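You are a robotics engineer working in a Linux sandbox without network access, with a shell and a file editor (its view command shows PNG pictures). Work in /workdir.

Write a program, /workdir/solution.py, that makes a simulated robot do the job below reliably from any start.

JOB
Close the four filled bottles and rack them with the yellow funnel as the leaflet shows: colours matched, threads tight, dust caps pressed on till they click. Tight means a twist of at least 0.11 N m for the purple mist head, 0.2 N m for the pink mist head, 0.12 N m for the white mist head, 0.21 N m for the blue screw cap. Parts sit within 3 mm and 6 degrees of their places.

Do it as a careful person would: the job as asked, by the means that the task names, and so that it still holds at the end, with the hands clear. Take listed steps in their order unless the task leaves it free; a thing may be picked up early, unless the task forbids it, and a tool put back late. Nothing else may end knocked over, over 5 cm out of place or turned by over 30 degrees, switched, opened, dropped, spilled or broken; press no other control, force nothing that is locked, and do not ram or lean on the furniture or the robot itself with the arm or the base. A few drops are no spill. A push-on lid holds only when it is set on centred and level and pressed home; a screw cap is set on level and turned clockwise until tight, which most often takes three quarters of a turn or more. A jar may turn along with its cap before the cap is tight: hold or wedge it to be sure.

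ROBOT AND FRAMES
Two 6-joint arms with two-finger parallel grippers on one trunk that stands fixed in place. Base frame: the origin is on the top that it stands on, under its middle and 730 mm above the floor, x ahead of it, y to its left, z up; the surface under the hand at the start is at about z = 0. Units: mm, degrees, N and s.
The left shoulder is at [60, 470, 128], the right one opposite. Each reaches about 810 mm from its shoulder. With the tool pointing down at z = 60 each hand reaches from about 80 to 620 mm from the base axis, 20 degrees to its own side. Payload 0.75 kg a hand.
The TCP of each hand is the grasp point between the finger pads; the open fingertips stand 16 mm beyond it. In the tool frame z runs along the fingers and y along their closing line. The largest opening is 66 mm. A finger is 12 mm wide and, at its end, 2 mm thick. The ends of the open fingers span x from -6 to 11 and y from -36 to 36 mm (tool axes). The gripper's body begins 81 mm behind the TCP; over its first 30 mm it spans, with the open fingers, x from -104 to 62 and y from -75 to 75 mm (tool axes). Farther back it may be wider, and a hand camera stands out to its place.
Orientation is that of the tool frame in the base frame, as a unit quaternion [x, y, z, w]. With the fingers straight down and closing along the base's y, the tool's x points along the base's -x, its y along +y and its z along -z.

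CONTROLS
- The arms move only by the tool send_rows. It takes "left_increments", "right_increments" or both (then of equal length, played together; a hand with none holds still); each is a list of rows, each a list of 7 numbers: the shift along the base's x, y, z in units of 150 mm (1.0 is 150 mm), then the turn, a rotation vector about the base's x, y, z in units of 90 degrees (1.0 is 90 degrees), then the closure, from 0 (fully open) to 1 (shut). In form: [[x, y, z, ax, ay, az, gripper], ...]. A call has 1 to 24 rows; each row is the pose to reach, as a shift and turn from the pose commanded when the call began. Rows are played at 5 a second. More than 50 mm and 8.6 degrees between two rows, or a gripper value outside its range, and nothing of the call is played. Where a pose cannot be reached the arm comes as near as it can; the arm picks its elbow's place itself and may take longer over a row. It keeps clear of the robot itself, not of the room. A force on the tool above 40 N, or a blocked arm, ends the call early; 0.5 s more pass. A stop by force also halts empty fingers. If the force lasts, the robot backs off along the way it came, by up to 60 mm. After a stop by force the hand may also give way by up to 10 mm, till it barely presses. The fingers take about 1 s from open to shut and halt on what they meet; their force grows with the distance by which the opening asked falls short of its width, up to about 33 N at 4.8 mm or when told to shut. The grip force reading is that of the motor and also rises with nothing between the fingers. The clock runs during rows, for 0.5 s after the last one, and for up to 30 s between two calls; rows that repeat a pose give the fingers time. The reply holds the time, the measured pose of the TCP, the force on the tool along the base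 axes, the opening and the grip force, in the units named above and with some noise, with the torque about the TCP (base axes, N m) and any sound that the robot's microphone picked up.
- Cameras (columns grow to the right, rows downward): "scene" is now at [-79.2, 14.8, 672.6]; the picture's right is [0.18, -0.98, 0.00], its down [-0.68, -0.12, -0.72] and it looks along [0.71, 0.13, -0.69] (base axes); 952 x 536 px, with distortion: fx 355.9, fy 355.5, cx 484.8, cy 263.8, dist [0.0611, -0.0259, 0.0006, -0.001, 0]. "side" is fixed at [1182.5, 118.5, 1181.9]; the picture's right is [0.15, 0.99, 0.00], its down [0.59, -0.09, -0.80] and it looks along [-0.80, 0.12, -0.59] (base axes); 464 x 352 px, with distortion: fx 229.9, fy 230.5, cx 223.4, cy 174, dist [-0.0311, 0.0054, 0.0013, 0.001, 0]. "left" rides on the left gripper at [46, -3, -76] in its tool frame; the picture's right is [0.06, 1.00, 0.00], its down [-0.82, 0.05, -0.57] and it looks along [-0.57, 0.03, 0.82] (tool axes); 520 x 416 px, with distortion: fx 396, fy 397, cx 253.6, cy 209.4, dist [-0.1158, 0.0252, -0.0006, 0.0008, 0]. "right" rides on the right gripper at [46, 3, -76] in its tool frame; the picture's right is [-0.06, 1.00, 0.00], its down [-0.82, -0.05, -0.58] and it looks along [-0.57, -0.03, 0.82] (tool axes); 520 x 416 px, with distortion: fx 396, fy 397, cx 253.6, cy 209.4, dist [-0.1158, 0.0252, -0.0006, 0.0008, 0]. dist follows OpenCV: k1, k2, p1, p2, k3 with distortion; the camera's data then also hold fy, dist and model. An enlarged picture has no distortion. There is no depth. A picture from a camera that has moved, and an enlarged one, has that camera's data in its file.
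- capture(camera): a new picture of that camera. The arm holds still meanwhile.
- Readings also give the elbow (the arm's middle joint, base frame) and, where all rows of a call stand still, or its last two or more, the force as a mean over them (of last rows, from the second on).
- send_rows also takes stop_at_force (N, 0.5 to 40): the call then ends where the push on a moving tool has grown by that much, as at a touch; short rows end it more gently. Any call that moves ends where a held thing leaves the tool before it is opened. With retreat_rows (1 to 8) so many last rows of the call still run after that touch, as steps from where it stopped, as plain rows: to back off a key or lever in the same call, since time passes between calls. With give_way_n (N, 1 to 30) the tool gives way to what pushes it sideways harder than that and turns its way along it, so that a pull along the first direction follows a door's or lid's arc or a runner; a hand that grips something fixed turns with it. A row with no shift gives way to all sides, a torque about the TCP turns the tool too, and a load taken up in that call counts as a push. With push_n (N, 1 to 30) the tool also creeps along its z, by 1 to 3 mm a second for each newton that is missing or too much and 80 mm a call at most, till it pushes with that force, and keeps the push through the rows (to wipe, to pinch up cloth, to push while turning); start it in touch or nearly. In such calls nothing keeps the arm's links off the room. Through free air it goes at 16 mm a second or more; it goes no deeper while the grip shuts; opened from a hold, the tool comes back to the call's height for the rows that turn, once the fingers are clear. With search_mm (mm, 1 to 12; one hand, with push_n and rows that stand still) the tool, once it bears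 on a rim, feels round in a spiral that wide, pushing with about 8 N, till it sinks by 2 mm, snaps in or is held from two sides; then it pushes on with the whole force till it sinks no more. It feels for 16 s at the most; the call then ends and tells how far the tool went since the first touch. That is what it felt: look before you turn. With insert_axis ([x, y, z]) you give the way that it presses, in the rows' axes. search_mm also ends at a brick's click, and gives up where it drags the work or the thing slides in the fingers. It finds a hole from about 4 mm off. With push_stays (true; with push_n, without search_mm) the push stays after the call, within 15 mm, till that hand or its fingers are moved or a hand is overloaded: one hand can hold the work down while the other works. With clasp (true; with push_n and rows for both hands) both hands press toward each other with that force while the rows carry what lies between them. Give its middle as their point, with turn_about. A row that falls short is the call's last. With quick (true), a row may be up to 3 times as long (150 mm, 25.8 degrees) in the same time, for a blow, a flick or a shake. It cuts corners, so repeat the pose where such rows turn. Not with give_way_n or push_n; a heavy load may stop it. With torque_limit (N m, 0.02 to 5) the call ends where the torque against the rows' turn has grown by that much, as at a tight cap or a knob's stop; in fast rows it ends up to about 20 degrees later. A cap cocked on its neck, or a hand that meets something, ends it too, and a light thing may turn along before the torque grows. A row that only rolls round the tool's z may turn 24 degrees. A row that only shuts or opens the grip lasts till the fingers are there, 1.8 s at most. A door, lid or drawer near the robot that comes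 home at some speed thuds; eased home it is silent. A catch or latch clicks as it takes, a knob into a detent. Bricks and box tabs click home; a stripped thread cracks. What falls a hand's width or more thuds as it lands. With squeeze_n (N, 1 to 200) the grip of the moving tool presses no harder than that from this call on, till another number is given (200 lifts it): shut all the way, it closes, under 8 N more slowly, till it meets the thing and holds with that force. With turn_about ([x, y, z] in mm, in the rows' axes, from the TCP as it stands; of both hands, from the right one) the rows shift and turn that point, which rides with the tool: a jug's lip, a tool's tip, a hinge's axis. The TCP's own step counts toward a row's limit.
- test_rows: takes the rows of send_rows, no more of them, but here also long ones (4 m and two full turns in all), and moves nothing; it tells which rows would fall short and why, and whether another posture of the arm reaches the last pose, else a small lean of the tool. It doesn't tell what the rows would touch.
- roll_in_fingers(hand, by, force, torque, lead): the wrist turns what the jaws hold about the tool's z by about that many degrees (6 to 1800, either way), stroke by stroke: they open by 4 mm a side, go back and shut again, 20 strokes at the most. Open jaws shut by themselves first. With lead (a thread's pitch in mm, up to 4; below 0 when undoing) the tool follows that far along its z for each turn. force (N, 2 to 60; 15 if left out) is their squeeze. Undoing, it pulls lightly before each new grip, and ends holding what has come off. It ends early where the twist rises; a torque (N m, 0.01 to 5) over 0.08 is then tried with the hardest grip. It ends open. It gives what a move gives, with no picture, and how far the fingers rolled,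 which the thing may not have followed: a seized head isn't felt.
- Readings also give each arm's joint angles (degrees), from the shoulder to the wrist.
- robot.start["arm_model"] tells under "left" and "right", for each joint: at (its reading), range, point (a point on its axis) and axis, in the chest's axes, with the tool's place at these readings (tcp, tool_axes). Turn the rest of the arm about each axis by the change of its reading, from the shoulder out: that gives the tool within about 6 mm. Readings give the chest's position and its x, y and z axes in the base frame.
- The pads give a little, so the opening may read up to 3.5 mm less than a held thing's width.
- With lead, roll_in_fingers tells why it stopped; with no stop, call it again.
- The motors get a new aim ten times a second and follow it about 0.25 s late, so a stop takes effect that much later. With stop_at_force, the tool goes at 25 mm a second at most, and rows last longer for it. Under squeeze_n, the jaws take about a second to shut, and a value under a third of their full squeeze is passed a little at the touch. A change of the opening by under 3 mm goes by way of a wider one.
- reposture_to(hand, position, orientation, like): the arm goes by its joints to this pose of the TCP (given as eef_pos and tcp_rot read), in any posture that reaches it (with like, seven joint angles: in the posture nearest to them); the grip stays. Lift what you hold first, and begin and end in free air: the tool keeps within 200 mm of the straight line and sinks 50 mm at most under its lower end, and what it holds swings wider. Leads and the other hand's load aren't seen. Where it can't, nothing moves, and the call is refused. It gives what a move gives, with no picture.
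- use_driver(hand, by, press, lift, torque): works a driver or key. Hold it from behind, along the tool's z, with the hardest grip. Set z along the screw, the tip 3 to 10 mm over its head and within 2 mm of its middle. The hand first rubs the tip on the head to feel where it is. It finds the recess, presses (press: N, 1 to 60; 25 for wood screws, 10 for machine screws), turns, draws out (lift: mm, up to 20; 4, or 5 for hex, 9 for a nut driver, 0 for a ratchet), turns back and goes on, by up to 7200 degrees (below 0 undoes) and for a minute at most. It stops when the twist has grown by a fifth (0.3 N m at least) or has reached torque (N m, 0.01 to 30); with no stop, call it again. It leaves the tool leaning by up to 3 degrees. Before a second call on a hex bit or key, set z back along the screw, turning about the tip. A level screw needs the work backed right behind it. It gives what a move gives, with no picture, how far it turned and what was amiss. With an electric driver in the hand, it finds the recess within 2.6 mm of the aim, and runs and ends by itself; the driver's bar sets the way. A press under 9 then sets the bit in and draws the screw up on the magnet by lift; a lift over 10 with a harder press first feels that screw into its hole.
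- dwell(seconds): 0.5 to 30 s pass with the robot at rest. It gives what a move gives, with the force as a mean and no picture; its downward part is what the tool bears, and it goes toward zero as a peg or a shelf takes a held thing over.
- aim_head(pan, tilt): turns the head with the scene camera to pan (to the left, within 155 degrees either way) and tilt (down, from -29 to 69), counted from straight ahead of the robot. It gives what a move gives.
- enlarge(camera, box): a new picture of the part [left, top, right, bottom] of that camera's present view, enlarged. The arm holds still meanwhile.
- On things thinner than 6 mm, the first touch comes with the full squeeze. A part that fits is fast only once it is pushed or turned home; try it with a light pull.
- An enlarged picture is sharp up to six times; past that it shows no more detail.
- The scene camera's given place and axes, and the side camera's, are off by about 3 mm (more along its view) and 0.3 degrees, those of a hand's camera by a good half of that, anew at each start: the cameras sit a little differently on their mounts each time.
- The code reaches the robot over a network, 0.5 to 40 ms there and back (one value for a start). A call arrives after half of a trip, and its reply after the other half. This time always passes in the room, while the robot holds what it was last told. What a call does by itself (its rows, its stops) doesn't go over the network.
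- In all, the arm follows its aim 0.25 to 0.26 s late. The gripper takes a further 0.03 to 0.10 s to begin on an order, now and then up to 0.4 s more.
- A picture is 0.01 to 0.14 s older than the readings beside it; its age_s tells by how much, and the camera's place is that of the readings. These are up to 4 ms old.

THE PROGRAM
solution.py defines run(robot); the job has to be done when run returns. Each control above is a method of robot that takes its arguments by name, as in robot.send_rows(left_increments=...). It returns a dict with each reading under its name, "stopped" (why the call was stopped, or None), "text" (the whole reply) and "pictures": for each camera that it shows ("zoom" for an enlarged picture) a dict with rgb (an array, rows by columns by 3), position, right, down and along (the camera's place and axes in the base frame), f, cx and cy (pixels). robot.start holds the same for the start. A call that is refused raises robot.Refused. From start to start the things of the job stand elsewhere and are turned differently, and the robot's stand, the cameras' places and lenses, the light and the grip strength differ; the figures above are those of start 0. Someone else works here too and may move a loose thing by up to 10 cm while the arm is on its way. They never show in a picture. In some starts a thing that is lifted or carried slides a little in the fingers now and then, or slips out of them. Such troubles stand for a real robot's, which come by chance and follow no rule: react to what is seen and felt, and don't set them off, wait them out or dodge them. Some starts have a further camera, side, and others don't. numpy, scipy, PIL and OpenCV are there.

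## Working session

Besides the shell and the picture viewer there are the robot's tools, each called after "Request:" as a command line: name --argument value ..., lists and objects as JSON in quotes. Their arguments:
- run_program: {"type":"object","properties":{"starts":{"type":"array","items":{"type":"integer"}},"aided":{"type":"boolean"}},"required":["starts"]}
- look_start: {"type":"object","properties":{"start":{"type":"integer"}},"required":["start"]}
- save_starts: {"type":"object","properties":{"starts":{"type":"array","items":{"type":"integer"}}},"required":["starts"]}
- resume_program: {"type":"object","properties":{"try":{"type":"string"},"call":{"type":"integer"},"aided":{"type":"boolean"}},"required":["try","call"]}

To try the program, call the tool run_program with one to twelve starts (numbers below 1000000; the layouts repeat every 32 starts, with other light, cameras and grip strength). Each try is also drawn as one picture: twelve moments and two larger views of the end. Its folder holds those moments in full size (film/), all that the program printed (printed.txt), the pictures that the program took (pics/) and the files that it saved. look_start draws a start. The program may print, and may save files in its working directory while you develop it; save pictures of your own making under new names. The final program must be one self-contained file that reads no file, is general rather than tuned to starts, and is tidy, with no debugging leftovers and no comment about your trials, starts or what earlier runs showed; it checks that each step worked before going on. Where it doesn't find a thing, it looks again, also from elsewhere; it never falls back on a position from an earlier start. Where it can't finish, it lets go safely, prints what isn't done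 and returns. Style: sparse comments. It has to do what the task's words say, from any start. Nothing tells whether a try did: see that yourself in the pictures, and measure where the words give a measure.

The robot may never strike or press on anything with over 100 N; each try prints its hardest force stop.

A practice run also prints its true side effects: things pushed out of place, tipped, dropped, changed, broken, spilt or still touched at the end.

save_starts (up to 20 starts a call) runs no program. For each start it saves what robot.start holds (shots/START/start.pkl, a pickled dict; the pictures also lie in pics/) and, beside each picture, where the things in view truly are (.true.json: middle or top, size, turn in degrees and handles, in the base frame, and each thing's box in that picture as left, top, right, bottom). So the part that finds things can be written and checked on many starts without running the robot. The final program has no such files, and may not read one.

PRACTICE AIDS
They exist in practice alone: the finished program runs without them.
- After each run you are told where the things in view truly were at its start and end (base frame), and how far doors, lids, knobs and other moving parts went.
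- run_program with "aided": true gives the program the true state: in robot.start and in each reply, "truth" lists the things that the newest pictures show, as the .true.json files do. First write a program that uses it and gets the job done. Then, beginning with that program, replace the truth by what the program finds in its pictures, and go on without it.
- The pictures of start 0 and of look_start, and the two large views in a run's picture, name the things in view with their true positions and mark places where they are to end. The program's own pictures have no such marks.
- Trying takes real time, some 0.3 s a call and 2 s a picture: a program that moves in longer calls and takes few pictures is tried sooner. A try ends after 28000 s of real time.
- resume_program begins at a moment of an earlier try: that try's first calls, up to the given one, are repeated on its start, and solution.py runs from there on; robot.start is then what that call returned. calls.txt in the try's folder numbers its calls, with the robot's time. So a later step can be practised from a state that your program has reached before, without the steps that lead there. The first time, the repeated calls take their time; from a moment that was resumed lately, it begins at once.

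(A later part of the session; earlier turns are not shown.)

Request:
run_program --starts '[64,66,68,69,75,76,78,82,83,95]' --aided true

```text
start 64: the program ran to its end; ended at 804 s after 544 calls; force stops 0; side effects: spilled 21 ml or g; something was spilt; picture: runs/024_start64/film.png
truly, at the start (base frame, mm): yellow funnel middle [339.0, -322.0, 30.0], turned -82.0 degrees; purple-banded bottle middle [496.0, 78.0, 46.0], turned -45.0 degrees; pink-banded bottle middle [502.0, -121.0, 46.0], turned -4.0 degrees; white-banded bottle middle [331.0, 82.0, 55.0], turned -112.0 degrees; refill bottle middle [242.0, 213.0, 70.0], turned -116.0 degrees; purple mist head middle [405.0, -145.0, 74.0], turned -90.0 degrees; purple dust cap middle [475.0, 10.0, 11.0], turned -102.0 degrees; pink mist head middle [405.0, -200.0, 74.0], turned -90.0 degrees; pink dust cap middle [478.0, -177.0, 11.0], turned 31.0 degrees; white mist head middle [405.0, -90.0, 74.0], turned -90.0 degrees; white dust cap middle [359.0, -77.0, 19.0], turned 100.0 degrees; blue screw cap middle [388.0, 14.0, 16.0], turned -16.0 degrees; white spray button middle [212.0, -405.0, 109.0], slid to -0.0 (shut 0.0, open 5.0); purple spray button middle [339.0, -423.0, 107.0], slid to -0.0 (shut 0.0, open 5.0); sprayer board middle [365.0, -90.0, 47.0], turned -90.0 degrees; folded duster middle [449.0, 235.0, 11.0]
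truly, at the end (base frame, mm): yellow funnel middle [249.0, -228.0, 40.0], turned -39.0 degrees; purple-banded bottle middle [237.0, -39.0, 54.0], turned -156.0 degrees; pink-banded bottle middle [362.0, -111.0, 24.0], turned -126.0 degrees; white-banded bottle middle [245.0, -166.0, 55.0], turned -130.0 degrees; refill bottle middle [234.0, 37.0, 78.0], turned 54.0 degrees; purple mist head middle [237.0, -39.0, 69.0], turned 43.0 degrees; purple dust cap middle [237.0, -39.0, 114.0], turned -111.0 degrees; pink mist head middle [202.0, -110.0, 38.0], turned -66.0 degrees; pink dust cap middle [478.0, -177.0, 11.0], turned 31.0 degrees; white mist head middle [245.0, -166.0, 71.0], turned 15.0 degrees; blue screw cap middle [234.0, 37.0, 143.0], turned 106.0 degrees; sprayer board middle [365.0, -90.0, 47.0], turned -90.0 degrees; refill leaflet middle [651.0, -108.0, 133.0], turned -94.0 degrees; green spray button middle [330.0, 420.0, 109.0], slid to -0.0 (shut 0.0, open 5.0); blue spray button middle [220.0, 400.0, 107.0], slid to -0.0 (shut 0.0, open 5.0); green spray head middle [330.0, 420.0, 77.0], turned -120.0 degrees
truly, parts that move: white spray button slides from 0 (shut) to 5 (open) mm: -0 at the start, -0 to -0 on the way, -0 at the end; purple spray button slides from 0 (shut) to 5 (open) mm: -0 at the start, -0 to -0 on the way, -0 at the end; green spray button slides from 0 (shut) to 5 (open) mm: -0 at the start, -0 to -0 on the way, -0 at the end; blue spray button slides from 0 (shut) to 5 (open) mm: -0 at the start, -0 to -0 on the way, -0 at the end; pink spray button slides from 0 (shut) to 5 (open) mm: -0 at the start, -0 to -0 on the way, -0 at the end; flip lid of the solution bottle turns from 0 (shut) to 150 (open) degrees: -0 at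 the start, -0 to -0 on the way, -0 at the end; dip tube of the white head turns from -32 (shut) to 32 (open) degrees: -0.1 at the start, -0.1 to -0.1 on the way, -0.1 at the end; dip tube of the purple head turns from -32 (shut) to 32 (open) degrees: -0.1 at the start, -0.1 to -0.1 on the way, -0.1 at the end
the pink mist head does not go onto its seat; trying again
the pink mist head is not where it should be; trying again
the fingers did not close on the pink mist head; trying again
the fingers did not close on the pink mist head; trying again

start 66: the program ran to its end; ended at 852 s after 585 calls; force stops 0; side effects: none; picture: runs/024_start66/film.png
truly, at the start (base frame, mm): yellow funnel middle [283.0, -353.0, 38.0], turned -178.0 degrees; purple-banded bottle middle [488.0, -19.0, 46.0], turned -117.0 degrees; pink-banded bottle middle [369.0, -93.0, 54.0], turned 172.0 degrees; white-banded bottle middle [229.0, 190.0, 47.0], turned 5.0 degrees; refill bottle middle [409.0, -16.0, 78.0], turned 176.0 degrees; purple mist head middle [392.0, -204.0, 74.0], turned -89.0 degrees; purple dust cap middle [285.0, -118.0, 19.0], turned 140.0 degrees; pink mist head middle [393.0, -259.0, 74.0], turned -89.0 degrees; white mist head middle [391.0, -149.0, 74.0], turned -89.0 degrees; white dust cap middle [463.0, -225.0, 11.0], turned 8.0 degrees; blue screw cap middle [351.0, 23.0, 16.0], turned -111.0 degrees; green spray button middle [330.0, 370.0, 109.0], slid to -0.0 (shut 0.0, open 5.0); purple spray button middle [339.0, -473.0, 107.0], slid to -0.0 (shut 0.0, open 5.0); pink spray button middle [282.0, -482.0, 107.0], slid to -0.0 (shut 0.0, open 5.0); white spray button middle [212.0, -455.0, 109.0], slid to -0.0 (shut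 0.0, open 5.0); green spray head middle [330.0, 370.0, 77.0], turned -120.0 degrees
truly, at the end (base frame, mm): yellow funnel middle [213.0, -280.0, 40.0], turned -157.0 degrees; purple-banded bottle middle [214.0, -90.0, 54.0], turned 178.0 degrees; pink-banded bottle middle [214.0, -152.0, 54.0], turned -150.0 degrees; white-banded bottle middle [214.0, -218.0, 55.0], turned -54.0 degrees; refill bottle middle [213.0, -16.0, 78.0], turned -12.0 degrees; purple mist head middle [214.0, -90.0, 69.0], turned 33.0 degrees; purple dust cap middle [214.0, -90.0, 114.0], turned 141.0 degrees; pink mist head middle [214.0, -152.0, 69.0], turned 158.0 degrees; pink dust cap middle [214.0, -152.0, 114.0], turned 2.0 degrees; white mist head middle [214.0, -218.0, 71.0], turned -1.0 degrees; white dust cap middle [214.0, -218.0, 116.0], turned 23.0 degrees; blue screw cap middle [213.0, -16.0, 145.0], turned 101.0 degrees; pink spray button middle [282.0, -482.0, 107.0], slid to -0.0 (shut 0.0, open 5.0); purple spray button middle [339.0, -473.0, 107.0], slid to -0.0 (shut 0.0, open 5.0); flip lid of the solution bottle middle [444.0, -489.0, 163.0], turned to -0.0 degrees (shut 0.0, open 150.0); white spray button middle [212.0, -455.0, 109.0], slid to -0.0 (shut 0.0, open 5.0)
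truly, parts that move: green spray button slides from 0 (shut) to 5 (open) mm: -0 at the start, -0 to -0 on the way, -0 at the end; purple spray button slides from 0 (shut) to 5 (open) mm: -0 at the start, -0 to -0 on the way, -0 at the end; pink spray button slides from 0 (shut) to 5 (open) mm: -0 at the start, -0 to -0 on the way, -0 at the end; white spray button slides from 0 (shut) to 5 (open) mm: -0 at the start, -0 to -0 on the way, -0 at the end; flip lid of the solution bottle turns from 0 (shut) to 150 (open) degrees: -0 at the start, -0 to -0 on the way, -0 at the end; blue spray button slides from 0 (shut) to 5 (open) mm: -0 at the start, -0 to -0 on the way, -0 at the end; dip tube of the green head turns from -32 (shut) to 32 (open) degrees: -0.1 at the start, -0.1 to -0.1 on the way, -0.1 at the end; dip tube of the white head turns from -32 (shut) to 32 (open) degrees: -0.1 at the start, -0.1 to -0.1 on the way, -0.1 at the end
the right hand cannot move straight there; trying again
the blue screw cap is not where it should be; trying again
the blue screw cap is not where it should be; trying again
the fingers did not close on the purple dust cap; trying again

start 68: the program ran to its end; ended at 745 s after 437 calls; force stops 0; side effects: none; picture: runs/024_start68/film.png
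truly, at the start (base frame, mm): yellow funnel middle [476.0, -172.0, 30.0], turned -98.0 degrees; purple-banded bottle middle [479.0, -98.0, 46.0], turned -175.0 degrees; pink-banded bottle middle [260.0, -29.0, 46.0], turned -16.0 degrees; white-banded bottle middle [169.0, 163.0, 47.0], turned 74.0 degrees; refill bottle middle [437.0, 54.0, 78.0], turned -56.0 degrees; purple mist head middle [405.0, -195.0, 74.0], turned -90.0 degrees; purple dust cap middle [298.0, -322.0, 19.0], turned -17.0 degrees; pink mist head middle [405.0, -250.0, 74.0], turned -90.0 degrees; pink dust cap middle [436.0, -8.0, 19.0], turned 163.0 degrees; white mist head middle [405.0, -140.0, 74.0], turned -90.0 degrees; white dust cap middle [333.0, -356.0, 19.0], turned -91.0 degrees; blue screw cap middle [383.0, -44.0, 16.0], turned 80.0 degrees; green spray button middle [330.0, 370.0, 109.0], slid to -0.0 (shut 0.0, open 5.0); green spray head middle [330.0, 370.0, 77.0], turned -120.0 degrees; blue spray button middle [220.0, 350.0, 107.0], slid to -0.0 (shut 0.0, open 5.0); blue spray head middle [220.0, 350.0, 75.0], turned 0.0 degrees
truly, at the end (base frame, mm): yellow funnel middle [214.0, -280.0, 40.0], turned -169.0 degrees; purple-banded bottle middle [214.0, -90.0, 54.0], turned 62.0 degrees; pink-banded bottle middle [214.0, -151.0, 54.0], turned 87.0 degrees; white-banded bottle middle [214.0, -217.0, 55.0], turned 48.0 degrees; refill bottle middle [136.0, -16.0, 44.0], turned 104.0 degrees; purple mist head middle [214.0, -90.0, 69.0], turned 14.0 degrees; purple dust cap middle [298.0, -322.0, 19.0], turned -17.0 degrees; pink mist head middle [214.0, -151.0, 69.0], turned -38.0 degrees; pink dust cap middle [436.0, -8.0, 19.0], turned 163.0 degrees; white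 mist head middle [214.0, -217.0, 71.0], turned 40.0 degrees; white dust cap middle [333.0, -356.0, 19.0], turned -91.0 degrees; blue screw cap middle [79.0, -25.0, 15.0], turned 11.0 degrees; pink spray button middle [282.0, -482.0, 107.0], slid to -0.0 (shut 0.0, open 5.0); purple spray button middle [339.0, -473.0, 107.0], slid to -0.0 (shut 0.0, open 5.0); flip lid of the solution bottle middle [444.0, -489.0, 163.0], turned to -0.0 degrees (shut 0.0, open 150.0); white spray button middle [212.0, -455.0, 109.0], slid to -0.0 (shut 0.0, open 5.0)
truly, parts that move: green spray button slides from 0 (shut) to 5 (open) mm: -0 at the start, -0 to -0 on the way, -0 at the end; blue spray button slides from 0 (shut) to 5 (open) mm: -0 at the start, -0 to -0 on the way, -0 at the end; pink spray button slides from 0 (shut) to 5 (open) mm: -0 at the start, -0 to -0 on the way, -0 at the end; purple spray button slides from 0 (shut) to 5 (open) mm: -0 at the start, -0 to -0 on the way, -0 at the end; flip lid of the solution bottle turns from 0 (shut) to 150 (open) degrees: -0 at the start, -0 to -0 on the way, -0 at the end; white spray button slides from 0 (shut) to 5 (open) mm: -0 at the start, -0 to -0 on the way, -0 at the end; dip tube of the green head turns from -32 (shut) to 32 (open) degrees: -0.1 at the start, -0.1 to -0.1 on the way, -0.1 at the end; dip tube of the white head turns from -32 (shut) to 32 (open) degrees: -0.1 at the start, -0.1 to -0.1 on the way, -0.1 at the end
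the blue screw cap is not where it should be; trying again

start 69: the program ran to its end; ended at 1170 s after 831 calls; force stops 0; side effects: none; picture: runs/024_start69/film.png
truly, at the start (base frame, mm): yellow funnel middle [479.0, -184.0, 30.0], turned 12.0 degrees; purple-banded bottle middle [476.0, 68.0, 46.0], turned 157.0 degrees; pink-banded bottle middle [500.0, -81.0, 46.0], turned -158.0 degrees; white-banded bottle middle [306.0, 66.0, 55.0], turned -143.0 degrees; refill bottle middle [334.0, -170.0, 78.0], turned -103.0 degrees; purple mist head middle [405.0, -195.0, 74.0], turned -90.0 degrees; purple dust cap middle [367.0, -267.0, 19.0], turned 0.0 degrees; pink mist head middle [405.0, -250.0, 74.0], turned -90.0 degrees; white mist head middle [405.0, -140.0, 74.0], turned -90.0 degrees; white dust cap middle [333.0, -319.0, 19.0], turned -6.0 degrees; blue screw cap middle [436.0, -359.0, 13.0], turned -175.0 degrees; green spray button middle [330.0, 370.0, 109.0], slid to -0.0 (shut 0.0, open 5.0); green spray head middle [330.0, 370.0, 77.0], turned -120.0 degrees; white spray button middle [212.0, -455.0, 109.0], slid to -0.0 (shut 0.0, open 5.0); purple spray button middle [339.0, -473.0, 107.0], slid to -0.0 (shut 0.0, open 5.0); pink spray button middle [282.0, -482.0, 107.0], slid to -0.0 (shut 0.0, open 5.0)
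truly, at the end (base frame, mm): yellow funnel middle [215.0, -279.0, 40.0], turned -58.0 degrees; purple-banded bottle middle [214.0, -90.0, 54.0], turned 29.0 degrees; pink-banded bottle middle [214.0, -152.0, 54.0], turned 78.0 degrees; white-banded bottle middle [214.0, -219.0, 55.0], turned 159.0 degrees; refill bottle middle [214.0, -16.0, 78.0], turned -177.0 degrees; purple mist head middle [214.0, -90.0, 69.0], turned 23.0 degrees; purple dust cap middle [214.0, -90.0, 114.0], turned -90.0 degrees; pink mist head middle [214.0, -152.0, 69.0], turned 8.0 degrees; pink dust cap middle [214.0, -152.0, 114.0], turned 81.0 degrees; white mist head middle [214.0, -219.0, 71.0], turned 7.0 degrees; white dust cap middle [214.0, -219.0, 116.0], turned 22.0 degrees; blue screw cap middle [214.0, -16.0, 143.0], turned 44.0 degrees; pink spray button middle [282.0, -482.0, 107.0], slid to -0.0 (shut 0.0, open 5.0); purple spray button middle [339.0, -473.0, 107.0], slid to -0.0 (shut 0.0, open 5.0); white spray button middle [212.0, -455.0, 109.0], slid to -0.0 (shut 0.0, open 5.0); flip lid of the solution bottle middle [444.0, -489.0, 163.0], turned to -0.0 degrees (shut 0.0, open 150.0)
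truly, parts that move: green spray button slides from 0 (shut) to 5 (open) mm: -0 at the start, -0 to -0 on the way, -0 at the end; white spray button slides from 0 (shut) to 5 (open) mm: -0 at the start, -0 to -0 on the way, -0 at the end; purple spray button slides from 0 (shut) to 5 (open) mm: -0 at the start, -0 to -0 on the way, -0 at the end; pink spray button slides from 0 (shut) to 5 (open) mm: -0 at the start, -0 to -0 on the way, -0 at the end; flip lid of the solution bottle turns from 0 (shut) to 150 (open) degrees: -0 at the start, -0 to -0 on the way, -0 at the end; blue spray button slides from 0 (shut) to 5 (open) mm: -0 at the start, -0 to -0 on the way, -0 at the end; dip tube of the purple head turns from -32 (shut) to 32 (open) degrees: -0.1 at the start, -0.1 to -0.1 on the way, -0.1 at the end; dip tube of the white head turns from -32 (shut) to 32 (open) degrees: -0.1 at the start, -0.1 to -0.1 on the way, -0.1 at the end
the blue screw cap does not go onto its seat; trying again
the blue screw cap does not go onto its seat; trying again
the purple dust cap does not go onto its seat; trying again

start 75: the program ran to its end; ended at 930 s after 609 calls; force stops 0; side effects: none; picture: runs/024_start75/film.png
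truly, at the start (base frame, mm): yellow funnel middle [405.0, -315.0, 98.0], turned -90.0 degrees; purple-banded bottle middle [329.0, 35.0, 54.0], turned -20.0 degrees; pink-banded bottle middle [261.0, -53.0, 44.0], turned -59.0 degrees; white-banded bottle middle [220.0, 120.0, 47.0], turned 4.0 degrees; refill bottle middle [495.0, -177.0, 70.0], turned 65.0 degrees; purple mist head middle [405.0, -195.0, 74.0], turned -90.0 degrees; purple dust cap middle [409.0, 74.0, 19.0], turned -135.0 degrees; pink mist head middle [405.0, -250.0, 74.0], turned -90.0 degrees; white mist head middle [405.0, -140.0, 74.0], turned -90.0 degrees; white dust cap middle [430.0, 18.0, 19.0], turned 125.0 degrees; blue screw cap middle [487.0, -33.0, 8.0], turned 29.0 degrees; flip lid of the solution bottle middle [444.0, -489.0, 163.0], turned to -0.0 degrees (shut 0.0, open 150.0); teal cap middle [444.0, -489.0, 153.0], turned 160.0 degrees; purple spray button middle [339.0, -473.0, 107.0], slid to -0.0 (shut 0.0, open 5.0); purple spray head middle [339.0, -473.0, 75.0], turned -30.0 degrees; pink spray button middle [282.0, -482.0, 107.0], slid to -0.0 (shut 0.0, open 5.0)
truly, at the end (base frame, mm): yellow funnel middle [212.0, -279.0, 40.0], turned -74.0 degrees; purple-banded bottle middle [193.0, -90.0, 54.0], turned -121.0 degrees; pink-banded bottle middle [200.0, -152.0, 54.0], turned -88.0 degrees; white-banded bottle middle [207.0, -218.0, 55.0], turned -158.0 degrees; refill bottle middle [281.0, 59.0, 33.0], turned 105.0 degrees; purple mist head middle [193.0, -90.0, 69.0], turned 48.0 degrees; purple dust cap middle [193.0, -90.0, 114.0], turned -160.0 degrees; pink mist head middle [200.0, -152.0, 69.0], turned 6.0 degrees; pink dust cap middle [200.0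, -152.0, 114.0], turned -127.0 degrees; white mist head middle [207.0, -218.0, 71.0], turned 8.0 degrees; white dust cap middle [207.0, -218.0, 116.0], turned 179.0 degrees; blue screw cap middle [343.0, 78.0, 40.0], turned -72.0 degrees; pink spray button middle [282.0, -482.0, 107.0], slid to -0.0 (shut 0.0, open 5.0); flip lid of the solution bottle middle [444.0, -489.0, 163.0], turned to -0.0 degrees (shut 0.0, open 150.0); purple spray button middle [339.0, -473.0, 107.0], slid to -0.0 (shut 0.0, open 5.0); teal cap middle [444.0, -489.0, 153.0], turned 160.0 degrees
truly, parts that move: flip lid of the solution bottle turns from 0 (shut) to 150 (open) degrees: -0 at the start, -0 to -0 on the way, -0 at the end; purple spray button slides from 0 (shut) to 5 (open) mm: -0 at the start, -0 to -0 on the way, -0 at the end; pink spray button slides from 0 (shut) to 5 (open) mm: -0 at the start, -0 to -0 on the way, -0 at the end; white spray button slides from 0 (shut) to 5 (open) mm: -0 at the start, -0 to -0 on the way, -0 at the end; green spray button slides from 0 (shut) to 5 (open) mm: -0 at the start, -0 to -0 on the way, -0 at the end; blue spray button slides from 0 (shut) to 5 (open) mm: -0 at the start, -0 to -0 on the way, -0 at the end; dip tube of the white head turns from -32 (shut) to 32 (open) degrees: -0.1 at the start, -0.1 to -0.1 on the way, -0.1 at the end
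the blue screw cap is not where it should be; trying again
the blue screw cap is not where it should be; trying again
the right hand cannot look there; trying again
the right hand cannot look there; trying again
the right hand cannot look there; trying again
the blue screw cap is not where it should be; trying again
the blue screw cap has slipped out of the fingers; trying again
the blue screw cap is not where it should be; trying again

start 76: the program ran to its end; ended at 4 s after 1 calls; force stops 0; side effects: none; picture: runs/024_start76/film.png
truly, at the start (base frame, mm): yellow funnel middle [461.0, -262.0, 30.0], turned -42.0 degrees; purple-banded bottle middle [509.0, 128.0, 46.0], turned 134.0 degrees; pink-banded bottle middle [508.0, 55.0, 46.0], turned 131.0 degrees; white-banded bottle middle [261.0, 180.0, 47.0], turned 107.0 degrees; refill bottle middle [403.0, -5.0, 78.0], turned 58.0 degrees; purple mist head middle [405.0, -145.0, 74.0], turned -90.0 degrees; purple dust cap middle [333.0, -337.0, 10.0], turned 180.0 degrees; pink mist head middle [405.0, -200.0, 74.0], turned -90.0 degrees; pink dust cap middle [498.0, -119.0, 11.0], turned 85.0 degrees; white mist head middle [405.0, -90.0, 74.0], turned -90.0 degrees; white dust cap middle [524.0, -17.0, 11.0], turned 49.0 degrees; blue screw cap middle [331.0, -109.0, 16.0], turned -16.0 degrees; purple spray button middle [339.0, -423.0, 107.0], slid to -0.0 (shut 0.0, open 5.0); flip lid of the solution bottle middle [444.0, -439.0, 163.0], turned to -0.0 degrees (shut 0.0, open 150.0); teal cap middle [444.0, -439.0, 153.0], turned 160.0 degrees; pink spray button middle [282.0, -432.0, 107.0], slid to -0.0 (shut 0.0, open 5.0)
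truly, at the end (base frame, mm): yellow funnel middle [461.0, -262.0, 30.0], turned -42.0 degrees; purple-banded bottle middle [509.0, 128.0, 46.0], turned 134.0 degrees; pink-banded bottle middle [508.0, 55.0, 46.0], turned 131.0 degrees; white-banded bottle middle [261.0, 180.0, 47.0], turned 107.0 degrees; refill bottle middle [403.0, -5.0, 78.0], turned 58.0 degrees; purple mist head middle [405.0, -145.0, 74.0], turned -90.0 degrees; purple dust cap middle [333.0, -337.0, 10.0], turned 180.0 degrees; pink mist head middle [405.0, -200.0, 74.0], turned -90.0 degrees; pink dust cap middle [498.0, -119.0, 11.0], turned 85.0 degrees; white mist head middle [405.0, -90.0, 74.0], turned -90.0 degrees; white dust cap middle [524.0, -17.0, 11.0], turned 49.0 degrees; blue screw cap middle [331.0, -109.0, 16.0], turned -16.0 degrees; purple spray button middle [339.0, -423.0, 107.0], slid to -0.0 (shut 0.0, open 5.0); flip lid of the solution bottle middle [444.0, -439.0, 163.0], turned to -0.0 degrees (shut 0.0, open 150.0); teal cap middle [444.0, -439.0, 153.0], turned 160.0 degrees; pink spray button middle [282.0, -432.0, 107.0], slid to -0.0 (shut 0.0, open 5.0)
truly, parts that move: purple spray button slides from 0 (shut) to 5 (open) mm: -0 at the start, -0 to -0 on the way, -0 at the end; flip lid of the solution bottle turns from 0 (shut) to 150 (open) degrees: -0 at the start, -0 to -0 on the way, -0 at the end; pink spray button slides from 0 (shut) to 5 (open) mm: -0 at the start, -0 to -0 on the way, -0 at the end

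start 78: the program ran to its end; ended at 1101 s after 637 calls; force stops 0; side effects: spilled 33 ml or g; something was spilt; picture: runs/024_start78/film.png
truly, at the start (base frame, mm): yellow funnel middle [418.0, -353.0, 30.0], turned -76.0 degrees; purple-banded bottle middle [488.0, 38.0, 46.0], turned -59.0 degrees; pink-banded bottle middle [416.0, 20.0, 54.0], turned -8.0 degrees; white-banded bottle middle [382.0, -38.0, 55.0], turned 41.0 degrees; refill bottle middle [330.0, -169.0, 78.0], turned -38.0 degrees; purple mist head middle [405.0, -145.0, 74.0], turned -90.0 degrees; purple dust cap middle [362.0, -237.0, 19.0], turned 116.0 degrees; pink mist head middle [405.0, -200.0, 74.0], turned -90.0 degrees; white mist head middle [405.0, -90.0, 74.0], turned -90.0 degrees; blue screw cap middle [271.0, -27.0, 13.0], turned -97.0 degrees; pink spray button middle [282.0, -431.0, 107.0], slid to -0.0 (shut 0.0, open 5.0); green spray button middle [330.0, 420.0, 109.0], slid to -0.0 (shut 0.0, open 5.0); white spray button middle [213.0, -405.0, 109.0], slid to -0.0 (shut 0.0, open 5.0); purple spray button middle [339.0, -423.0, 107.0], slid to -0.0 (shut 0.0, open 5.0); pink spray head middle [282.0, -431.0, 75.0], turned -140.0 degrees; green spray head middle [330.0, 420.0, 77.0], turned -120.0 degrees
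truly, at the end (base frame, mm): yellow funnel middle [250.0, -217.0, 40.0], turned -43.0 degrees; purple-banded bottle middle [240.0, -29.0, 54.0], turned 171.0 degrees; pink-banded bottle middle [242.0, -90.0, 54.0], turned -122.0 degrees; white-banded bottle middle [500.0, -90.0, 19.0], turned -154.0 degrees; refill bottle middle [221.0, 14.0, 79.0], turned 178.0 degrees; purple mist head middle [240.0, -29.0, 69.0], turned 5.0 degrees; purple dust cap middle [363.0, -237.0, 19.0], turned 116.0 degrees; pink mist head middle [242.0, -90.0, 69.0], turned 26.0 degrees; pink dust cap middle [533.0, -118.0, 12.0], turned 59.0 degrees; white mist head middle [518.0, -25.0, 10.0], turned 4.0 degrees; white dust cap middle [321.0, 71.0, 19.0], turned -112.0 degrees; blue screw cap middle [204.0, -26.0, 127.0], turned 103.0 degrees; green spray button middle [330.0, 420.0, 109.0], slid to -0.0 (shut 0.0, open 5.0); blue spray button middle [220.0, 400.0, 107.0], slid to -0.0 (shut 0.0, open 5.0); green spray head middle [330.0, 420.0, 77.0], turned -120.0 degrees; sprayer board middle [365.0, -90.0, 47.0], turned -90.0 degrees
truly, parts that move: pink spray button slides from 0 (shut) to 5 (open) mm: -0 at the start, -0 to -0 on the way, -0 at the end; green spray button slides from 0 (shut) to 5 (open) mm: -0 at the start, -0 to -0 on the way, -0 at the end; white spray button slides from 0 (shut) to 5 (open) mm: -0 at the start, -0 to -0 on the way, -0 at the end; purple spray button slides from 0 (shut) to 5 (open) mm: -0 at the start, -0 to -0 on the way, -0 at the end; flip lid of the solution bottle turns from 0 (shut) to 150 (open) degrees: -0 at the start, -0 to -0 on the way, -0 at the end; blue spray button slides from 0 (shut) to 5 (open) mm: -0 at the start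, -0 to -0 on the way, -0 at the end; dip tube of the white head turns from -32 (shut) to 32 (open) degrees: -0.1 at the start, -0.1 to -0.1 on the way, -0.1 at the end; dip tube of the purple head turns from -32 (shut) to 32 (open) degrees: -0.1 at the start, -0.1 to -0.1 on the way, -0.1 at the end
the white mist head does not go onto its seat; trying again
the white mist head is not where it should be; trying again
the fingers did not close on the white mist head; trying again
the fingers did not close on the white mist head; trying again
the blue screw cap is not where it should be; trying again

start 82: the program ran to its end; ended at 1018 s after 710 calls; force stops 0; side effects: none; picture: runs/024_start82/film.png
truly, at the start (base frame, mm): yellow funnel middle [329.0, -382.0, 30.0], turned -109.0 degrees; purple-banded bottle middle [482.0, 62.0, 46.0], turned 32.0 degrees; pink-banded bottle middle [256.0, 172.0, 46.0], turned -5.0 degrees; white-banded bottle middle [478.0, -275.0, 47.0], turned 130.0 degrees; refill bottle middle [490.0, -42.0, 70.0], turned 125.0 degrees; purple mist head middle [405.0, -195.0, 74.0], turned -90.0 degrees; purple dust cap middle [345.0, -10.0, 19.0], turned 87.0 degrees; pink mist head middle [405.0, -250.0, 74.0], turned -90.0 degrees; white mist head middle [405.0, -140.0, 74.0], turned -90.0 degrees; white dust cap middle [355.0, -104.0, 19.0], turned -135.0 degrees; blue screw cap middle [281.0, -70.0, 12.0], turned -131.0 degrees; green spray button middle [330.0, 370.0, 109.0], slid to -0.0 (shut 0.0, open 5.0); green spray head middle [330.0, 370.0, 77.0], turned -120.0 degrees; lab beaker middle [480.0, 520.0, 48.0], turned -160.0 degrees; green-topped spray bottle middle [330.0, 370.0, 47.0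], turned -120.0 degrees; dip tube of the green head middle [329.0, 366.0, 26.0], turned to -0.1 degrees (shut -32.0, open 32.0)
truly, at the end (base frame, mm): yellow funnel middle [214.0, -281.0, 40.0], turned -80.0 degrees; purple-banded bottle middle [214.0, -91.0, 54.0], turned 57.0 degrees; pink-banded bottle middle [214.0, -151.0, 54.0], turned 144.0 degrees; white-banded bottle middle [214.0, -218.0, 55.0], turned 54.0 degrees; refill bottle middle [214.0, -16.0, 78.0], turned -10.0 degrees; purple mist head middle [214.0, -91.0, 69.0], turned 180.0 degrees; purple dust cap middle [214.0, -91.0, 114.0], turned 100.0 degrees; pink mist head middle [214.0, -151.0, 69.0], turned 31.0 degrees; pink dust cap middle [214.0, -151.0, 114.0], turned -71.0 degrees; white mist head middle [214.0, -218.0, 71.0], turned -26.0 degrees; white dust cap middle [-4.0, -198.0, 11.0], turned -89.0 degrees; blue screw cap middle [214.0, -16.0, 143.0], turned -129.0 degrees; pink spray button middle [282.0, -482.0, 107.0], slid to -0.0 (shut 0.0, open 5.0); purple spray button middle [339.0, -473.0, 107.0], slid to -0.0 (shut 0.0, open 5.0); flip lid of the solution bottle middle [444.0, -489.0, 163.0], turned to -0.0 degrees (shut 0.0, open 150.0); white spray button middle [212.0, -455.0, 109.0], slid to -0.0 (shut 0.0, open 5.0)
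truly, parts that move: green spray button slides from 0 (shut) to 5 (open) mm: -0 at the start, -0 to -0 on the way, -0 at the end; dip tube of the green head turns from -32 (shut) to 32 (open) degrees: -0.1 at the start, -0.1 to -0.1 on the way, -0.1 at the end; blue spray button slides from 0 (shut) to 5 (open) mm: -0 at the start, -0 to -0 on the way, -0 at the end; white spray button slides from 0 (shut) to 5 (open) mm: -0 at the start, -0 to -0 on the way, -0 at the end; pink spray button slides from 0 (shut) to 5 (open) mm: -0 at the start, -0 to -0 on the way, -0 at the end; purple spray button slides from 0 (shut) to 5 (open) mm: -0 at the start, -0 to -0 on the way, -0 at the end; flip lid of the solution bottle turns from 0 (shut) to 150 (open) degrees: -0 at the start, -0 to -0 on the way, -0 at the end; dip tube of the white head turns from -32 (shut) to 32 (open) degrees: -0.1 at the start, -0.1 to -0.1 on the way, -0.1 at the end
the blue screw cap does not go onto its seat; trying again

start 83: the program ran to its end; ended at 857 s after 486 calls; force stops 0; side effects: none; picture: runs/024_start83/film.png
truly, at the start (base frame, mm): yellow funnel middle [306.0, -291.0, 38.0], turned -7.0 degrees; purple-banded bottle middle [410.0, -21.0, 54.0], turned -90.0 degrees; pink-banded bottle middle [506.0, -262.0, 46.0], turned -50.0 degrees; white-banded bottle middle [504.0, 63.0, 47.0], turned 110.0 degrees; refill bottle middle [503.0, -175.0, 70.0], turned -108.0 degrees; purple mist head middle [405.0, -195.0, 74.0], turned -90.0 degrees; purple dust cap middle [496.0, -371.0, 11.0], turned 79.0 degrees; pink mist head middle [405.0, -250.0, 74.0], turned -90.0 degrees; white mist head middle [405.0, -140.0, 74.0], turned -90.0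 degrees; white dust cap middle [409.0, -384.0, 10.0], turned 3.0 degrees; blue screw cap middle [492.0, -101.0, 8.0], turned -179.0 degrees; green spray button middle [330.0, 370.0, 109.0], slid to -0.0 (shut 0.0, open 5.0); green spray head middle [330.0, 370.0, 77.0], turned -120.0 degrees; purple spray button middle [339.0, -473.0, 107.0], slid to -0.0 (shut 0.0, open 5.0); white spray button middle [212.0, -455.0, 109.0], slid to -0.0 (shut 0.0, open 5.0); lab beaker middle [480.0, 520.0, 48.0], turned -160.0 degrees
truly, at the end (base frame, mm): yellow funnel middle [214.0, -280.0, 40.0], turned 3.0 degrees; purple-banded bottle middle [214.0, -89.0, 54.0], turned -139.0 degrees; pink-banded bottle middle [213.0, -152.0, 54.0], turned -136.0 degrees; white-banded bottle middle [187.0, -201.0, 51.0], turned 55.0 degrees; refill bottle middle [214.0, -14.0, 78.0], turned -67.0 degrees; purple mist head middle [214.0, -89.0, 69.0], turned 32.0 degrees; purple dust cap middle [496.0, -371.0, 11.0], turned 79.0 degrees; pink mist head middle [213.0, -152.0, 69.0], turned 36.0 degrees; pink dust cap middle [405.0, -60.0, 19.0], turned 22.0 degrees; white mist head middle [174.0, -192.0, 51.0], turned 55.0 degrees; white dust cap middle [319.0, -179.0, 19.0], turned -26.0 degrees; blue screw cap middle [492.0, -101.0, 8.0], turned -179.0 degrees; pink spray button middle [282.0, -482.0, 107.0], slid to -0.0 (shut 0.0, open 5.0); purple spray button middle [339.0, -473.0, 107.0], slid to -0.0 (shut 0.0, open 5.0); flip lid of the solution bottle middle [444.0, -489.0, 163.0], turned to -0.0 degrees (shut 0.0, open 150.0); white spray button middle [212.0, -455.0, 109.0], slid to -0.0 (shut 0.0, open 5.0)
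truly, parts that move: green spray button slides from 0 (shut) to 5 (open) mm: -0 at the start, -0 to -0 on the way, -0 at the end; purple spray button slides from 0 (shut) to 5 (open) mm: -0 at the start, -0 to -0 on the way, -0 at the end; white spray button slides from 0 (shut) to 5 (open) mm: -0 at the start, -0 to -0 on the way, -0 at the end; blue spray button slides from 0 (shut) to 5 (open) mm: -0 at the start, -0 to -0 on the way, -0 at the end; pink spray button slides from 0 (shut) to 5 (open) mm: -0 at the start, -0 to -0 on the way, -0 at the end; flip lid of the solution bottle turns from 0 (shut) to 150 (open) degrees: -0 at the start, -0 to -0 on the way, -0 at the end; dip tube of the purple head turns from -32 (shut) to 32 (open) degrees: -0.1 at the start, -0.1 to -0.1 on the way, -0.1 at the end; dip tube of the white head turns from -32 (shut) to 32 (open) degrees: -0.1 at the start, -0.1 to -0.1 on the way, -0.1 at the end
the white mist head is not where it should be; trying again

start 95: the program ran to its end; ended at 184 s after 59 calls; force stops 0; side effects: none; picture: runs/024_start95/film.png
truly, at the start (base frame, mm): yellow funnel middle [469.0, -152.0, 30.0], turned -3.0 degrees; purple-banded bottle middle [490.0, -339.0, 46.0], turned 173.0 degrees; pink-banded bottle middle [190.0, 147.0, 46.0], turned -30.0 degrees; white-banded bottle middle [262.0, -3.0, 48.0], turned -78.0 degrees; refill bottle middle [411.0, -53.0, 78.0], turned -80.0 degrees; purple mist head middle [405.0, -195.0, 74.0], turned -90.0 degrees; pink mist head middle [405.0, -250.0, 74.0], turned -90.0 degrees; pink dust cap middle [426.0, -408.0, 11.0], turned -130.0 degrees; white mist head middle [405.0, -140.0, 74.0], turned -90.0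 degrees; white dust cap middle [388.0, -373.0, 10.0], turned 179.0 degrees; blue screw cap middle [507.0, -4.0, 8.0], turned -16.0 degrees; flip lid of the solution bottle middle [444.0, -488.0, 163.0], turned to -0.0 degrees (shut 0.0, open 150.0); teal cap middle [444.0, -489.0, 153.0], turned 160.0 degrees; purple spray button middle [339.0, -473.0, 107.0], slid to -0.0 (shut 0.0, open 5.0); green spray button middle [330.0, 370.0, 109.0], slid to -0.0 (shut 0.0, open 5.0); purple spray head middle [339.0, -473.0, 75.0], turned -30.0 degrees
truly, at the end (base frame, mm): yellow funnel middle [469.0, -152.0, 30.0], turned -3.0 degrees; purple-banded bottle middle [490.0, -339.0, 46.0], turned 173.0 degrees; pink-banded bottle middle [190.0, 147.0, 46.0], turned -30.0 degrees; white-banded bottle middle [262.0, -3.0, 48.0], turned -78.0 degrees; refill bottle middle [411.0, -53.0, 78.0], turned -80.0 degrees; purple mist head middle [405.0, -195.0, 74.0], turned -90.0 degrees; purple dust cap middle [355.0, -213.0, 19.0], turned 31.0 degrees; pink mist head middle [405.0, -250.0, 74.0], turned -90.0 degrees; pink dust cap middle [426.0, -408.0, 11.0], turned -130.0 degrees; white mist head middle [405.0, -140.0, 74.0], turned -90.0 degrees; white dust cap middle [388.0, -373.0, 10.0], turned 179.0 degrees; blue screw cap middle [507.0, -4.0, 8.0], turned -16.0 degrees; pink spray button middle [282.0, -481.0, 107.0], slid to -0.0 (shut 0.0, open 5.0); purple spray button middle [339.0, -473.0, 107.0], slid to -0.0 (shut 0.0, open 5.0); white spray button middle [213.0, -455.0, 109.0], slid to -0.0 (shut 0.0, open 5.0); flip lid of the solution bottle middle [444.0, -488.0, 163.0], turned to -0.0 degrees (shut 0.0, open 150.0)
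truly, parts that move: flip lid of the solution bottle turns from 0 (shut) to 150 (open) degrees: -0 at the start, -0 to -0 on the way, -0 at the end; purple spray button slides from 0 (shut) to 5 (open) mm: -0 at the start, -0 to -0 on the way, -0 at the end; green spray button slides from 0 (shut) to 5 (open) mm: -0 at the start, -0 to -0 on the way, -0 at the end; pink spray button slides from 0 (shut) to 5 (open) mm: -0 at the start, -0 to -0 on the way, -0 at the end; white spray button slides from 0 (shut) to 5 (open) mm: -0 at the start, -0 to -0 on the way, -0 at the end; blue spray button slides from 0 (shut) to 5 (open) mm: -0 at the start, -0 to -0 on the way, -0 at the end
```

```bash
cd /workdir; for s in 76 95 68 83; do echo $s $(tail -1 runs/024_start$s/out.txt | cut -c1-220); done; sed -n '/PICK purple mist/,/PICK white mist/p' runs/024_start69/out.txt | cut -c1-125
```

```text
76 1|4 EXC Trouble('the left hand was stopped: stopped in row 14 (left hand): the arm was blocked; the commanded pose is now the measured one') trace:2044 work:1919 survey:1988 survey:1414 glide:861
95 59|184 EXC Trouble('the purple-banded bottle was not found') trace:2044 work:1919 survey:1988 survey:1420 find:1991 find:1445
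68 437|745 EXC Trouble('the blue screw cap was not found') trace:2044 work:1925 persist:2038 persist:1915 find:1991 find:1445
83 486|857 EXC Trouble('the white mist head was not found') trace:2044 work:1925 persist:2038 persist:1915 find:1991 find:1445
214|325 PICK purple mist head [404 -197 22] [0.0 0.0 1.0] right tilt 0 low 74.5 skew 0 cost 31 w681
218|330   fit v65 0.72*0.85 moved [-0.2 0.1 -0.1] e[1 0 0] t0/0
223|338   shut gap 19.7 F[3 3 1]
225|341   grip v66 0.51*0.87 gap 19.7 dmid [-0.1 -0.3 0.4] daxis 0.2 e[1 0 -1] t0/0
229|345   grip v68 0.49*0.90 gap 19.7 dmid [-0.2 0.1 0.3] daxis 0.1 e[1 0 -0] t1/1
229|345   host moved [-0.2 0.1 0.0] e[-0 -0 0] t0/0
232|350   grip v69 0.27*0.85 gap 19.7 dmid [0.0 0.0 0.1] daxis 0.1 e[0 1 0] t0/0
232|350   host moved [0.2 0.3 0.0] e[0 -0 0] t0/0
238|358   lower from [-0.1 0.6 10.9] to [2.5 2.1 6.5] F [-2 0 9]
240|360   grip v70 0.28*0.72 gap 19.6 dmid [-0.3 -0.4 -0.6] daxis 0.6 e[2 1 -1] t1/3
240|360   host moved [0.1 0.6 0.0] e[0 0 0] t0/0
246|368   lower from [0.5 1.3 13.1] to [0.6 0.5 -0.5] F [2 3 3]
247|369  SCREW purple mist head w760
250|374   shut gap 19.6 F[0 2 -0]
252|378    roll 164 z 108.0 lean 0.1 Tz 0.04 F[2 5 11] 
258|387   shut gap 19.5 F[-0 -0 1]
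260|391    roll 45 z 105.0 lean 0.5 Tz 0.13 F[4 6 19] 
262|395    roll 76 z 105.6 lean 3.0 Tz 0.11 F[-4 -9 9] 
264|399    roll 105 z 104.7 lean 5.0 Tz 0.18 F[-2 -2 18] 
266|403    roll 134 z 104.7 lean 6.2 Tz 0.17 F[-2 -6 15] 
268|407    roll 164 z 104.0 lean 7.8 Tz 0.21 F[-3 -10 17] 
275|418   shut gap 19.3 F[2 6 2]
278|421   !! stopped in row 3 (right hand): the torque grew by the amount asked; the commanded pose is now the measured one |
278|421    roll -158 z 104.0 lean 8.2 Tz -0.19 F[-1 -3 1] stopped in row 3 (right hand): the torque grew by the amount asked;
285|427   fit v72 0.51*0.90 moved [-0.8 -1.4 -0.1] e[-1 -1 -0] t0/0
285|427 PICK pink mist head [404 -251 22] [0.0 0.0 1.0] right tilt 0 low 74.5 skew 0 cost 30 w865
290|439   fit v74 0.72*0.52 moved [-0.4 -0.6 0.0] e[0 -0 0] t0/0
296|448   shut gap 19.0 F[-1 -1 1]
298|451   grip v75 0.53*0.76 gap 19.0 dmid [0.0 -0.3 -0.1] daxis 0.1 e[-0 -0 -0] t0/1
302|455   grip v77 0.53*0.81 gap 19.0 dmid [0.1 -0.1 0.0] daxis 0.1 e[0 -1 -0] t0/1
302|455   host moved [0.3 0.3 0.0] e[0 0 0] t0/0
306|460   grip v78 0.32*0.79 gap 19.0 dmid [0.1 0.1 -0.1] daxis 0.0 e[-0 -1 0] t0/1
306|460   host moved [0.0 -0.3 0.0] e[0 0 0] t0/0
309|465   lower from [0.2 0.0 11.3] to [1.2 3.1 7.9] F [-2 -1 10]
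311|467   grip v79 0.30*0.83 gap 19.0 dmid [-0.2 0.4 -0.2] daxis 0.2 e[1 0 1] t0/1
311|467   host moved [0.0 0.1 0.0] e[0 0 -0] t0/0
314|472   lower from [0.0 0.1 11.2] to [0.8 2.5 7.5] F [-1 -1 13]
316|473   grip v80 0.30*0.84 gap 19.0 dmid [0.0 0.2 0.1] daxis 0.7 e[1 0 -0] t1/2
316|473   host moved [0.3 0.4 0.0] e[0 -1 -0] t0/0
321|480   lower from [0.3 0.2 11.2] to [1.1 1.5 7.1] F [-0 0 12]
323|482   grip v81 0.30*0.85 gap 19.0 dmid [0.0 -0.2 -0.2] daxis 0.4 e[1 0 0] t0/1
323|482   host moved [0.0 0.2 0.0] e[0 -0 -0] t0/0
327|488   lower from [0.0 0.4 11.2] to [0.6 2.5 7.1] F [1 1 15]
329|490   grip v82 0.30*0.86 gap 19.0 dmid [0.0 0.3 -0.2] daxis 0.3 e[2 0 -0] t0/2
329|490   host moved [0.3 0.2 0.0] e[1 -0 -0] t0/0
334|497   lower from [0.2 0.1 11.2] to [1.3 1.8 6.3] F [1 3 12]
336|499   grip v83 0.37*0.89 ALT(0.84) gap 19.0 dmid [1.6 -0.1 -2.6] daxis 4.6 e[1 -0 2] t5/4
336|499   host moved [-0.2 0.1 0.0] e[0 0 -0] t0/0
340|505   lower from [-0.2 0.4 10.8] to [0.4 0.6 1.7] F [1 -0 6]
342|507  SCREW pink mist head w1072
349|522   shut gap 19.1 F[-1 0 -0]
351|527    roll 165 z 107.7 lean 0.2 Tz 0.02 F[3 5 12] 
358|538   shut gap 19.3 F[-1 -1 -0]
360|541    roll 44 z 106.1 lean 0.2 Tz 0.11 F[2 3 16] 
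362|544    roll 76 z 106.6 lean 2.7 Tz 0.06 F[-2 -4 13] 
364|548    roll 106 z 106.1 lean 3.3 Tz 0.12 F[-2 -0 15] 
366|550    roll 135 z 106.1 lean 4.5 Tz 0.15 F[-2 -7 16] 
373|560   shut gap 19.5 F[-0 1 -1]
376|565    roll -131 z 107.1 lean 6.3 Tz 0.14 F[-3 -7 6] 
378|568   !! stopped in row 3 (right hand): the torque grew by the amount asked; the commanded pose is now the measured one |
378|568    roll -121 z 106.5 lean 7.8 Tz -0.19 F[0 -1 5] stopped in row 3 (right hand): the torque grew by the amount asked; 
384|572   fit v86 0.44*0.59 moved [-1.2 0.2 0.0] e[-1 0 -1] t0/0
384|572 PICK white mist head [404 -142 22] [0.0 0.0 1.0] right tilt 0 low 74.5 skew 0 cost 31 w1348
```

```bash
cd /workdir && sed -n '/PICK pink mist/,/RECOVER/p' runs/024_start64/out.txt | cut -c1-125 | head -36; echo; sed -n '/PICK white mist/,$p' runs/024_start83/out.txt | cut -c1-125 | head -34
```

```text
227|341 PICK pink mist head [406 -199 22] [0.0 0.0 1.0] right tilt 0 low 74.5 skew 0 cost 29 w706
231|346   fit v57 0.72*0.58 moved [0.3 0.1 0.0] e[0 0 1] t0/0
238|357   shut gap 19.2 F[-4 -4 1]
240|360   grip v58 0.53*0.84 gap 19.1 dmid [-0.5 0.1 -0.2] daxis 0.1 e[0 0 -1] t0/0
244|363   grip v60 0.52*0.86 gap 19.1 dmid [0.0 0.0 0.1] daxis 0.1 e[0 -0 -0] t0/0
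244|363   host moved [0.1 -0.4 0.0] e[-0 0 0] t0/0
247|368   grip v61 0.32*0.80 gap 19.1 dmid [0.0 0.0 0.0] daxis 0.1 e[0 -0 -0] t0/1
247|368   host moved [0.1 -0.3 0.0] e[-0 0 0] t0/0
251|374   lower from [0.0 0.4 10.9] to [1.9 3.0 8.1] F [2 5 9]
253|376   grip v62 0.38*0.86 gap 19.1 dmid [0.0 0.1 0.0] daxis 0.4 e[1 -0 -0] t1/0
253|376   host moved [0.3 0.5 0.0] e[0 -1 0] t0/0
257|382   lower from [-0.1 0.0 10.8] to [0.1 -0.3 7.3] F [1 -1 8]
259|384   grip v63 0.30*0.89 gap 18.8 dmid [0.1 -0.2 -0.1] daxis 0.2 e[-0 -1 -0] t1/0
259|384   host moved [0.2 0.4 0.0] e[0 -0 0] t0/0
262|388   lower from [0.4 0.2 10.5] to [0.3 0.2 7.4] F [-1 -3 6]
264|390   grip v64 0.30*0.91 gap 18.8 dmid [0.0 0.0 0.0] daxis 0.1 e[-0 -1 -0] t0/0
264|390   host moved [-0.2 0.1 0.0] e[0 0 -0] t0/0
267|395   lower from [0.3 0.1 11.3] to [1.4 3.5 7.4] F [0 1 11]
269|397   grip v65 0.32*0.88 gap 18.9 dmid [0.0 0.3 0.2] daxis 0.7 e[-0 -0 0] t1/1
269|397   host moved [0.2 0.1 0.0] e[-1 -1 -0] t0/0
275|405   lower from [0.7 2.3 13.2] to [0.2 0.2 6.6] F [-0 -2 9]
277|407   grip v66 0.30*0.89 gap 19.1 dmid [-0.1 -0.3 0.0] daxis 0.9 e[-1 -0 -1] t1/2
277|407   host moved [-0.2 0.0 0.0] e[0 -1 -0] t0/0
280|411   lower from [-0.1 0.0 10.5] to [0.3 2.3 6.6] F [0 2 8]
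282|413   grip v67 0.32*0.95 gap 19.1 dmid [-0.2 0.0 -0.2] daxis 0.5 e[-0 -0 -0] t1/1
282|413   host moved [0.2 -0.4 0.0] e[1 -0 -0] t0/0
288|421   lower from [-0.1 -1.1 9.5] to [1.7 2.7 6.9] F [-2 -3 9]
290|423   grip v68 0.35*0.86 gap 19.1 dmid [0.0 0.3 -0.1] daxis 0.4 e[0 0 -1] t0/1
290|423   host moved [-0.2 -0.1 0.0] e[0 -0 -0] t0/0
290|423 RECOVER Trouble: the pink mist head does not go onto its seat
300|437 PICK pink mist head [403 -144 41] [0.0 0.0 1.0] right tilt 0 low 74.5 skew 0 cost 13 w970
303|440   fit v72 0.02*0.22 moved [7.2 -2.8 0.0] e[-35 62 83] t0/90
303|440 RECOVER Lost: the pink mist head is not where it should be
307|449 PICK pink mist head [425 -163 9] [0.4 -0.9 0.1] right tilt -50 low 74.0 skew 0 cost 46 w992
311|458   fit v75 0.76*0.74 moved [-0.5 0.8 -2.2] e[0 -1 3] t91/90
316|466   shut gap 19.6 F[5 2 2]

383|586 PICK white mist head [401 -141 22] [0.0 0.0 1.0] right tilt 0 low 74.5 skew 0 cost 31 w1213
388|598   fit v102 0.22*0.84 moved [0.1 0.1 -0.1] e[-0 -0 0] t0/0
392|605   shut gap 19.5 F[-1 -1 0]
394|608   grip v103 0.40*0.85 gap 19.5 dmid [-0.4 0.2 -0.3] daxis 0.1 e[1 -1 -1] t0/0
397|612   grip v105 0.37*0.80 gap 19.4 dmid [0.0 0.0 -0.1] daxis 0.1 e[1 -1 1] t0/0
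397|612   host moved [0.4 -0.3 0.0] e[-0 1 0] t0/0
400|616   grip v106 0.30*0.82 gap 19.3 dmid [-0.1 0.0 0.0] daxis 0.1 e[1 0 1] t0/0
400|616   host moved [0.1 0.1 0.0] e[-0 1 0] t0/0
405|623   lower from [-0.2 0.4 11.2] to [-0.2 -0.5 -0.4] F [-1 -2 0]
406|624  SCREW white mist head w1288
411|631   shut gap 20.2 F[2 3 4]
413|636    roll 164 z 110.6 lean 0.1 Tz 0.01 F[1 3 12] 
420|646   shut gap 19.9 F[1 2 1]
422|650    roll 44 z 109.2 lean 1.0 Tz 0.11 F[-1 -0 8] 
424|654    roll 76 z 109.1 lean 2.8 Tz 0.20 F[-2 -3 16] 
426|658    roll 105 z 108.7 lean 4.7 Tz 0.23 F[-1 -3 22] 
428|662    roll 136 z 109.0 lean 6.2 Tz 0.30 F[-1 -5 17] 
434|671   shut gap 19.2 F[2 3 1]
437|674   !! stopped in row 3 (right hand): the torque grew by the amount asked; the commanded pose is now the measured one |
437|674    roll -156 z 109.7 lean 7.4 Tz -0.15 F[-0 1 3] stopped in row 3 (right hand): the torque grew by the amount asked; 
443|679   fit v108 0.17*0.35 moved [-2.2 0.5 0.0] e[1 -3 -21] t0/12
443|679 RECOVER Lost: the white mist head is not where it should be
444|682  find white mist head merit 0.29 v108
486|857 GAVE UP the white mist head was not found
486|857 EXC Trouble('the white mist head was not found') trace:2044 work:1925 persist:2038 persist:1915 find:1991 find:1445
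```

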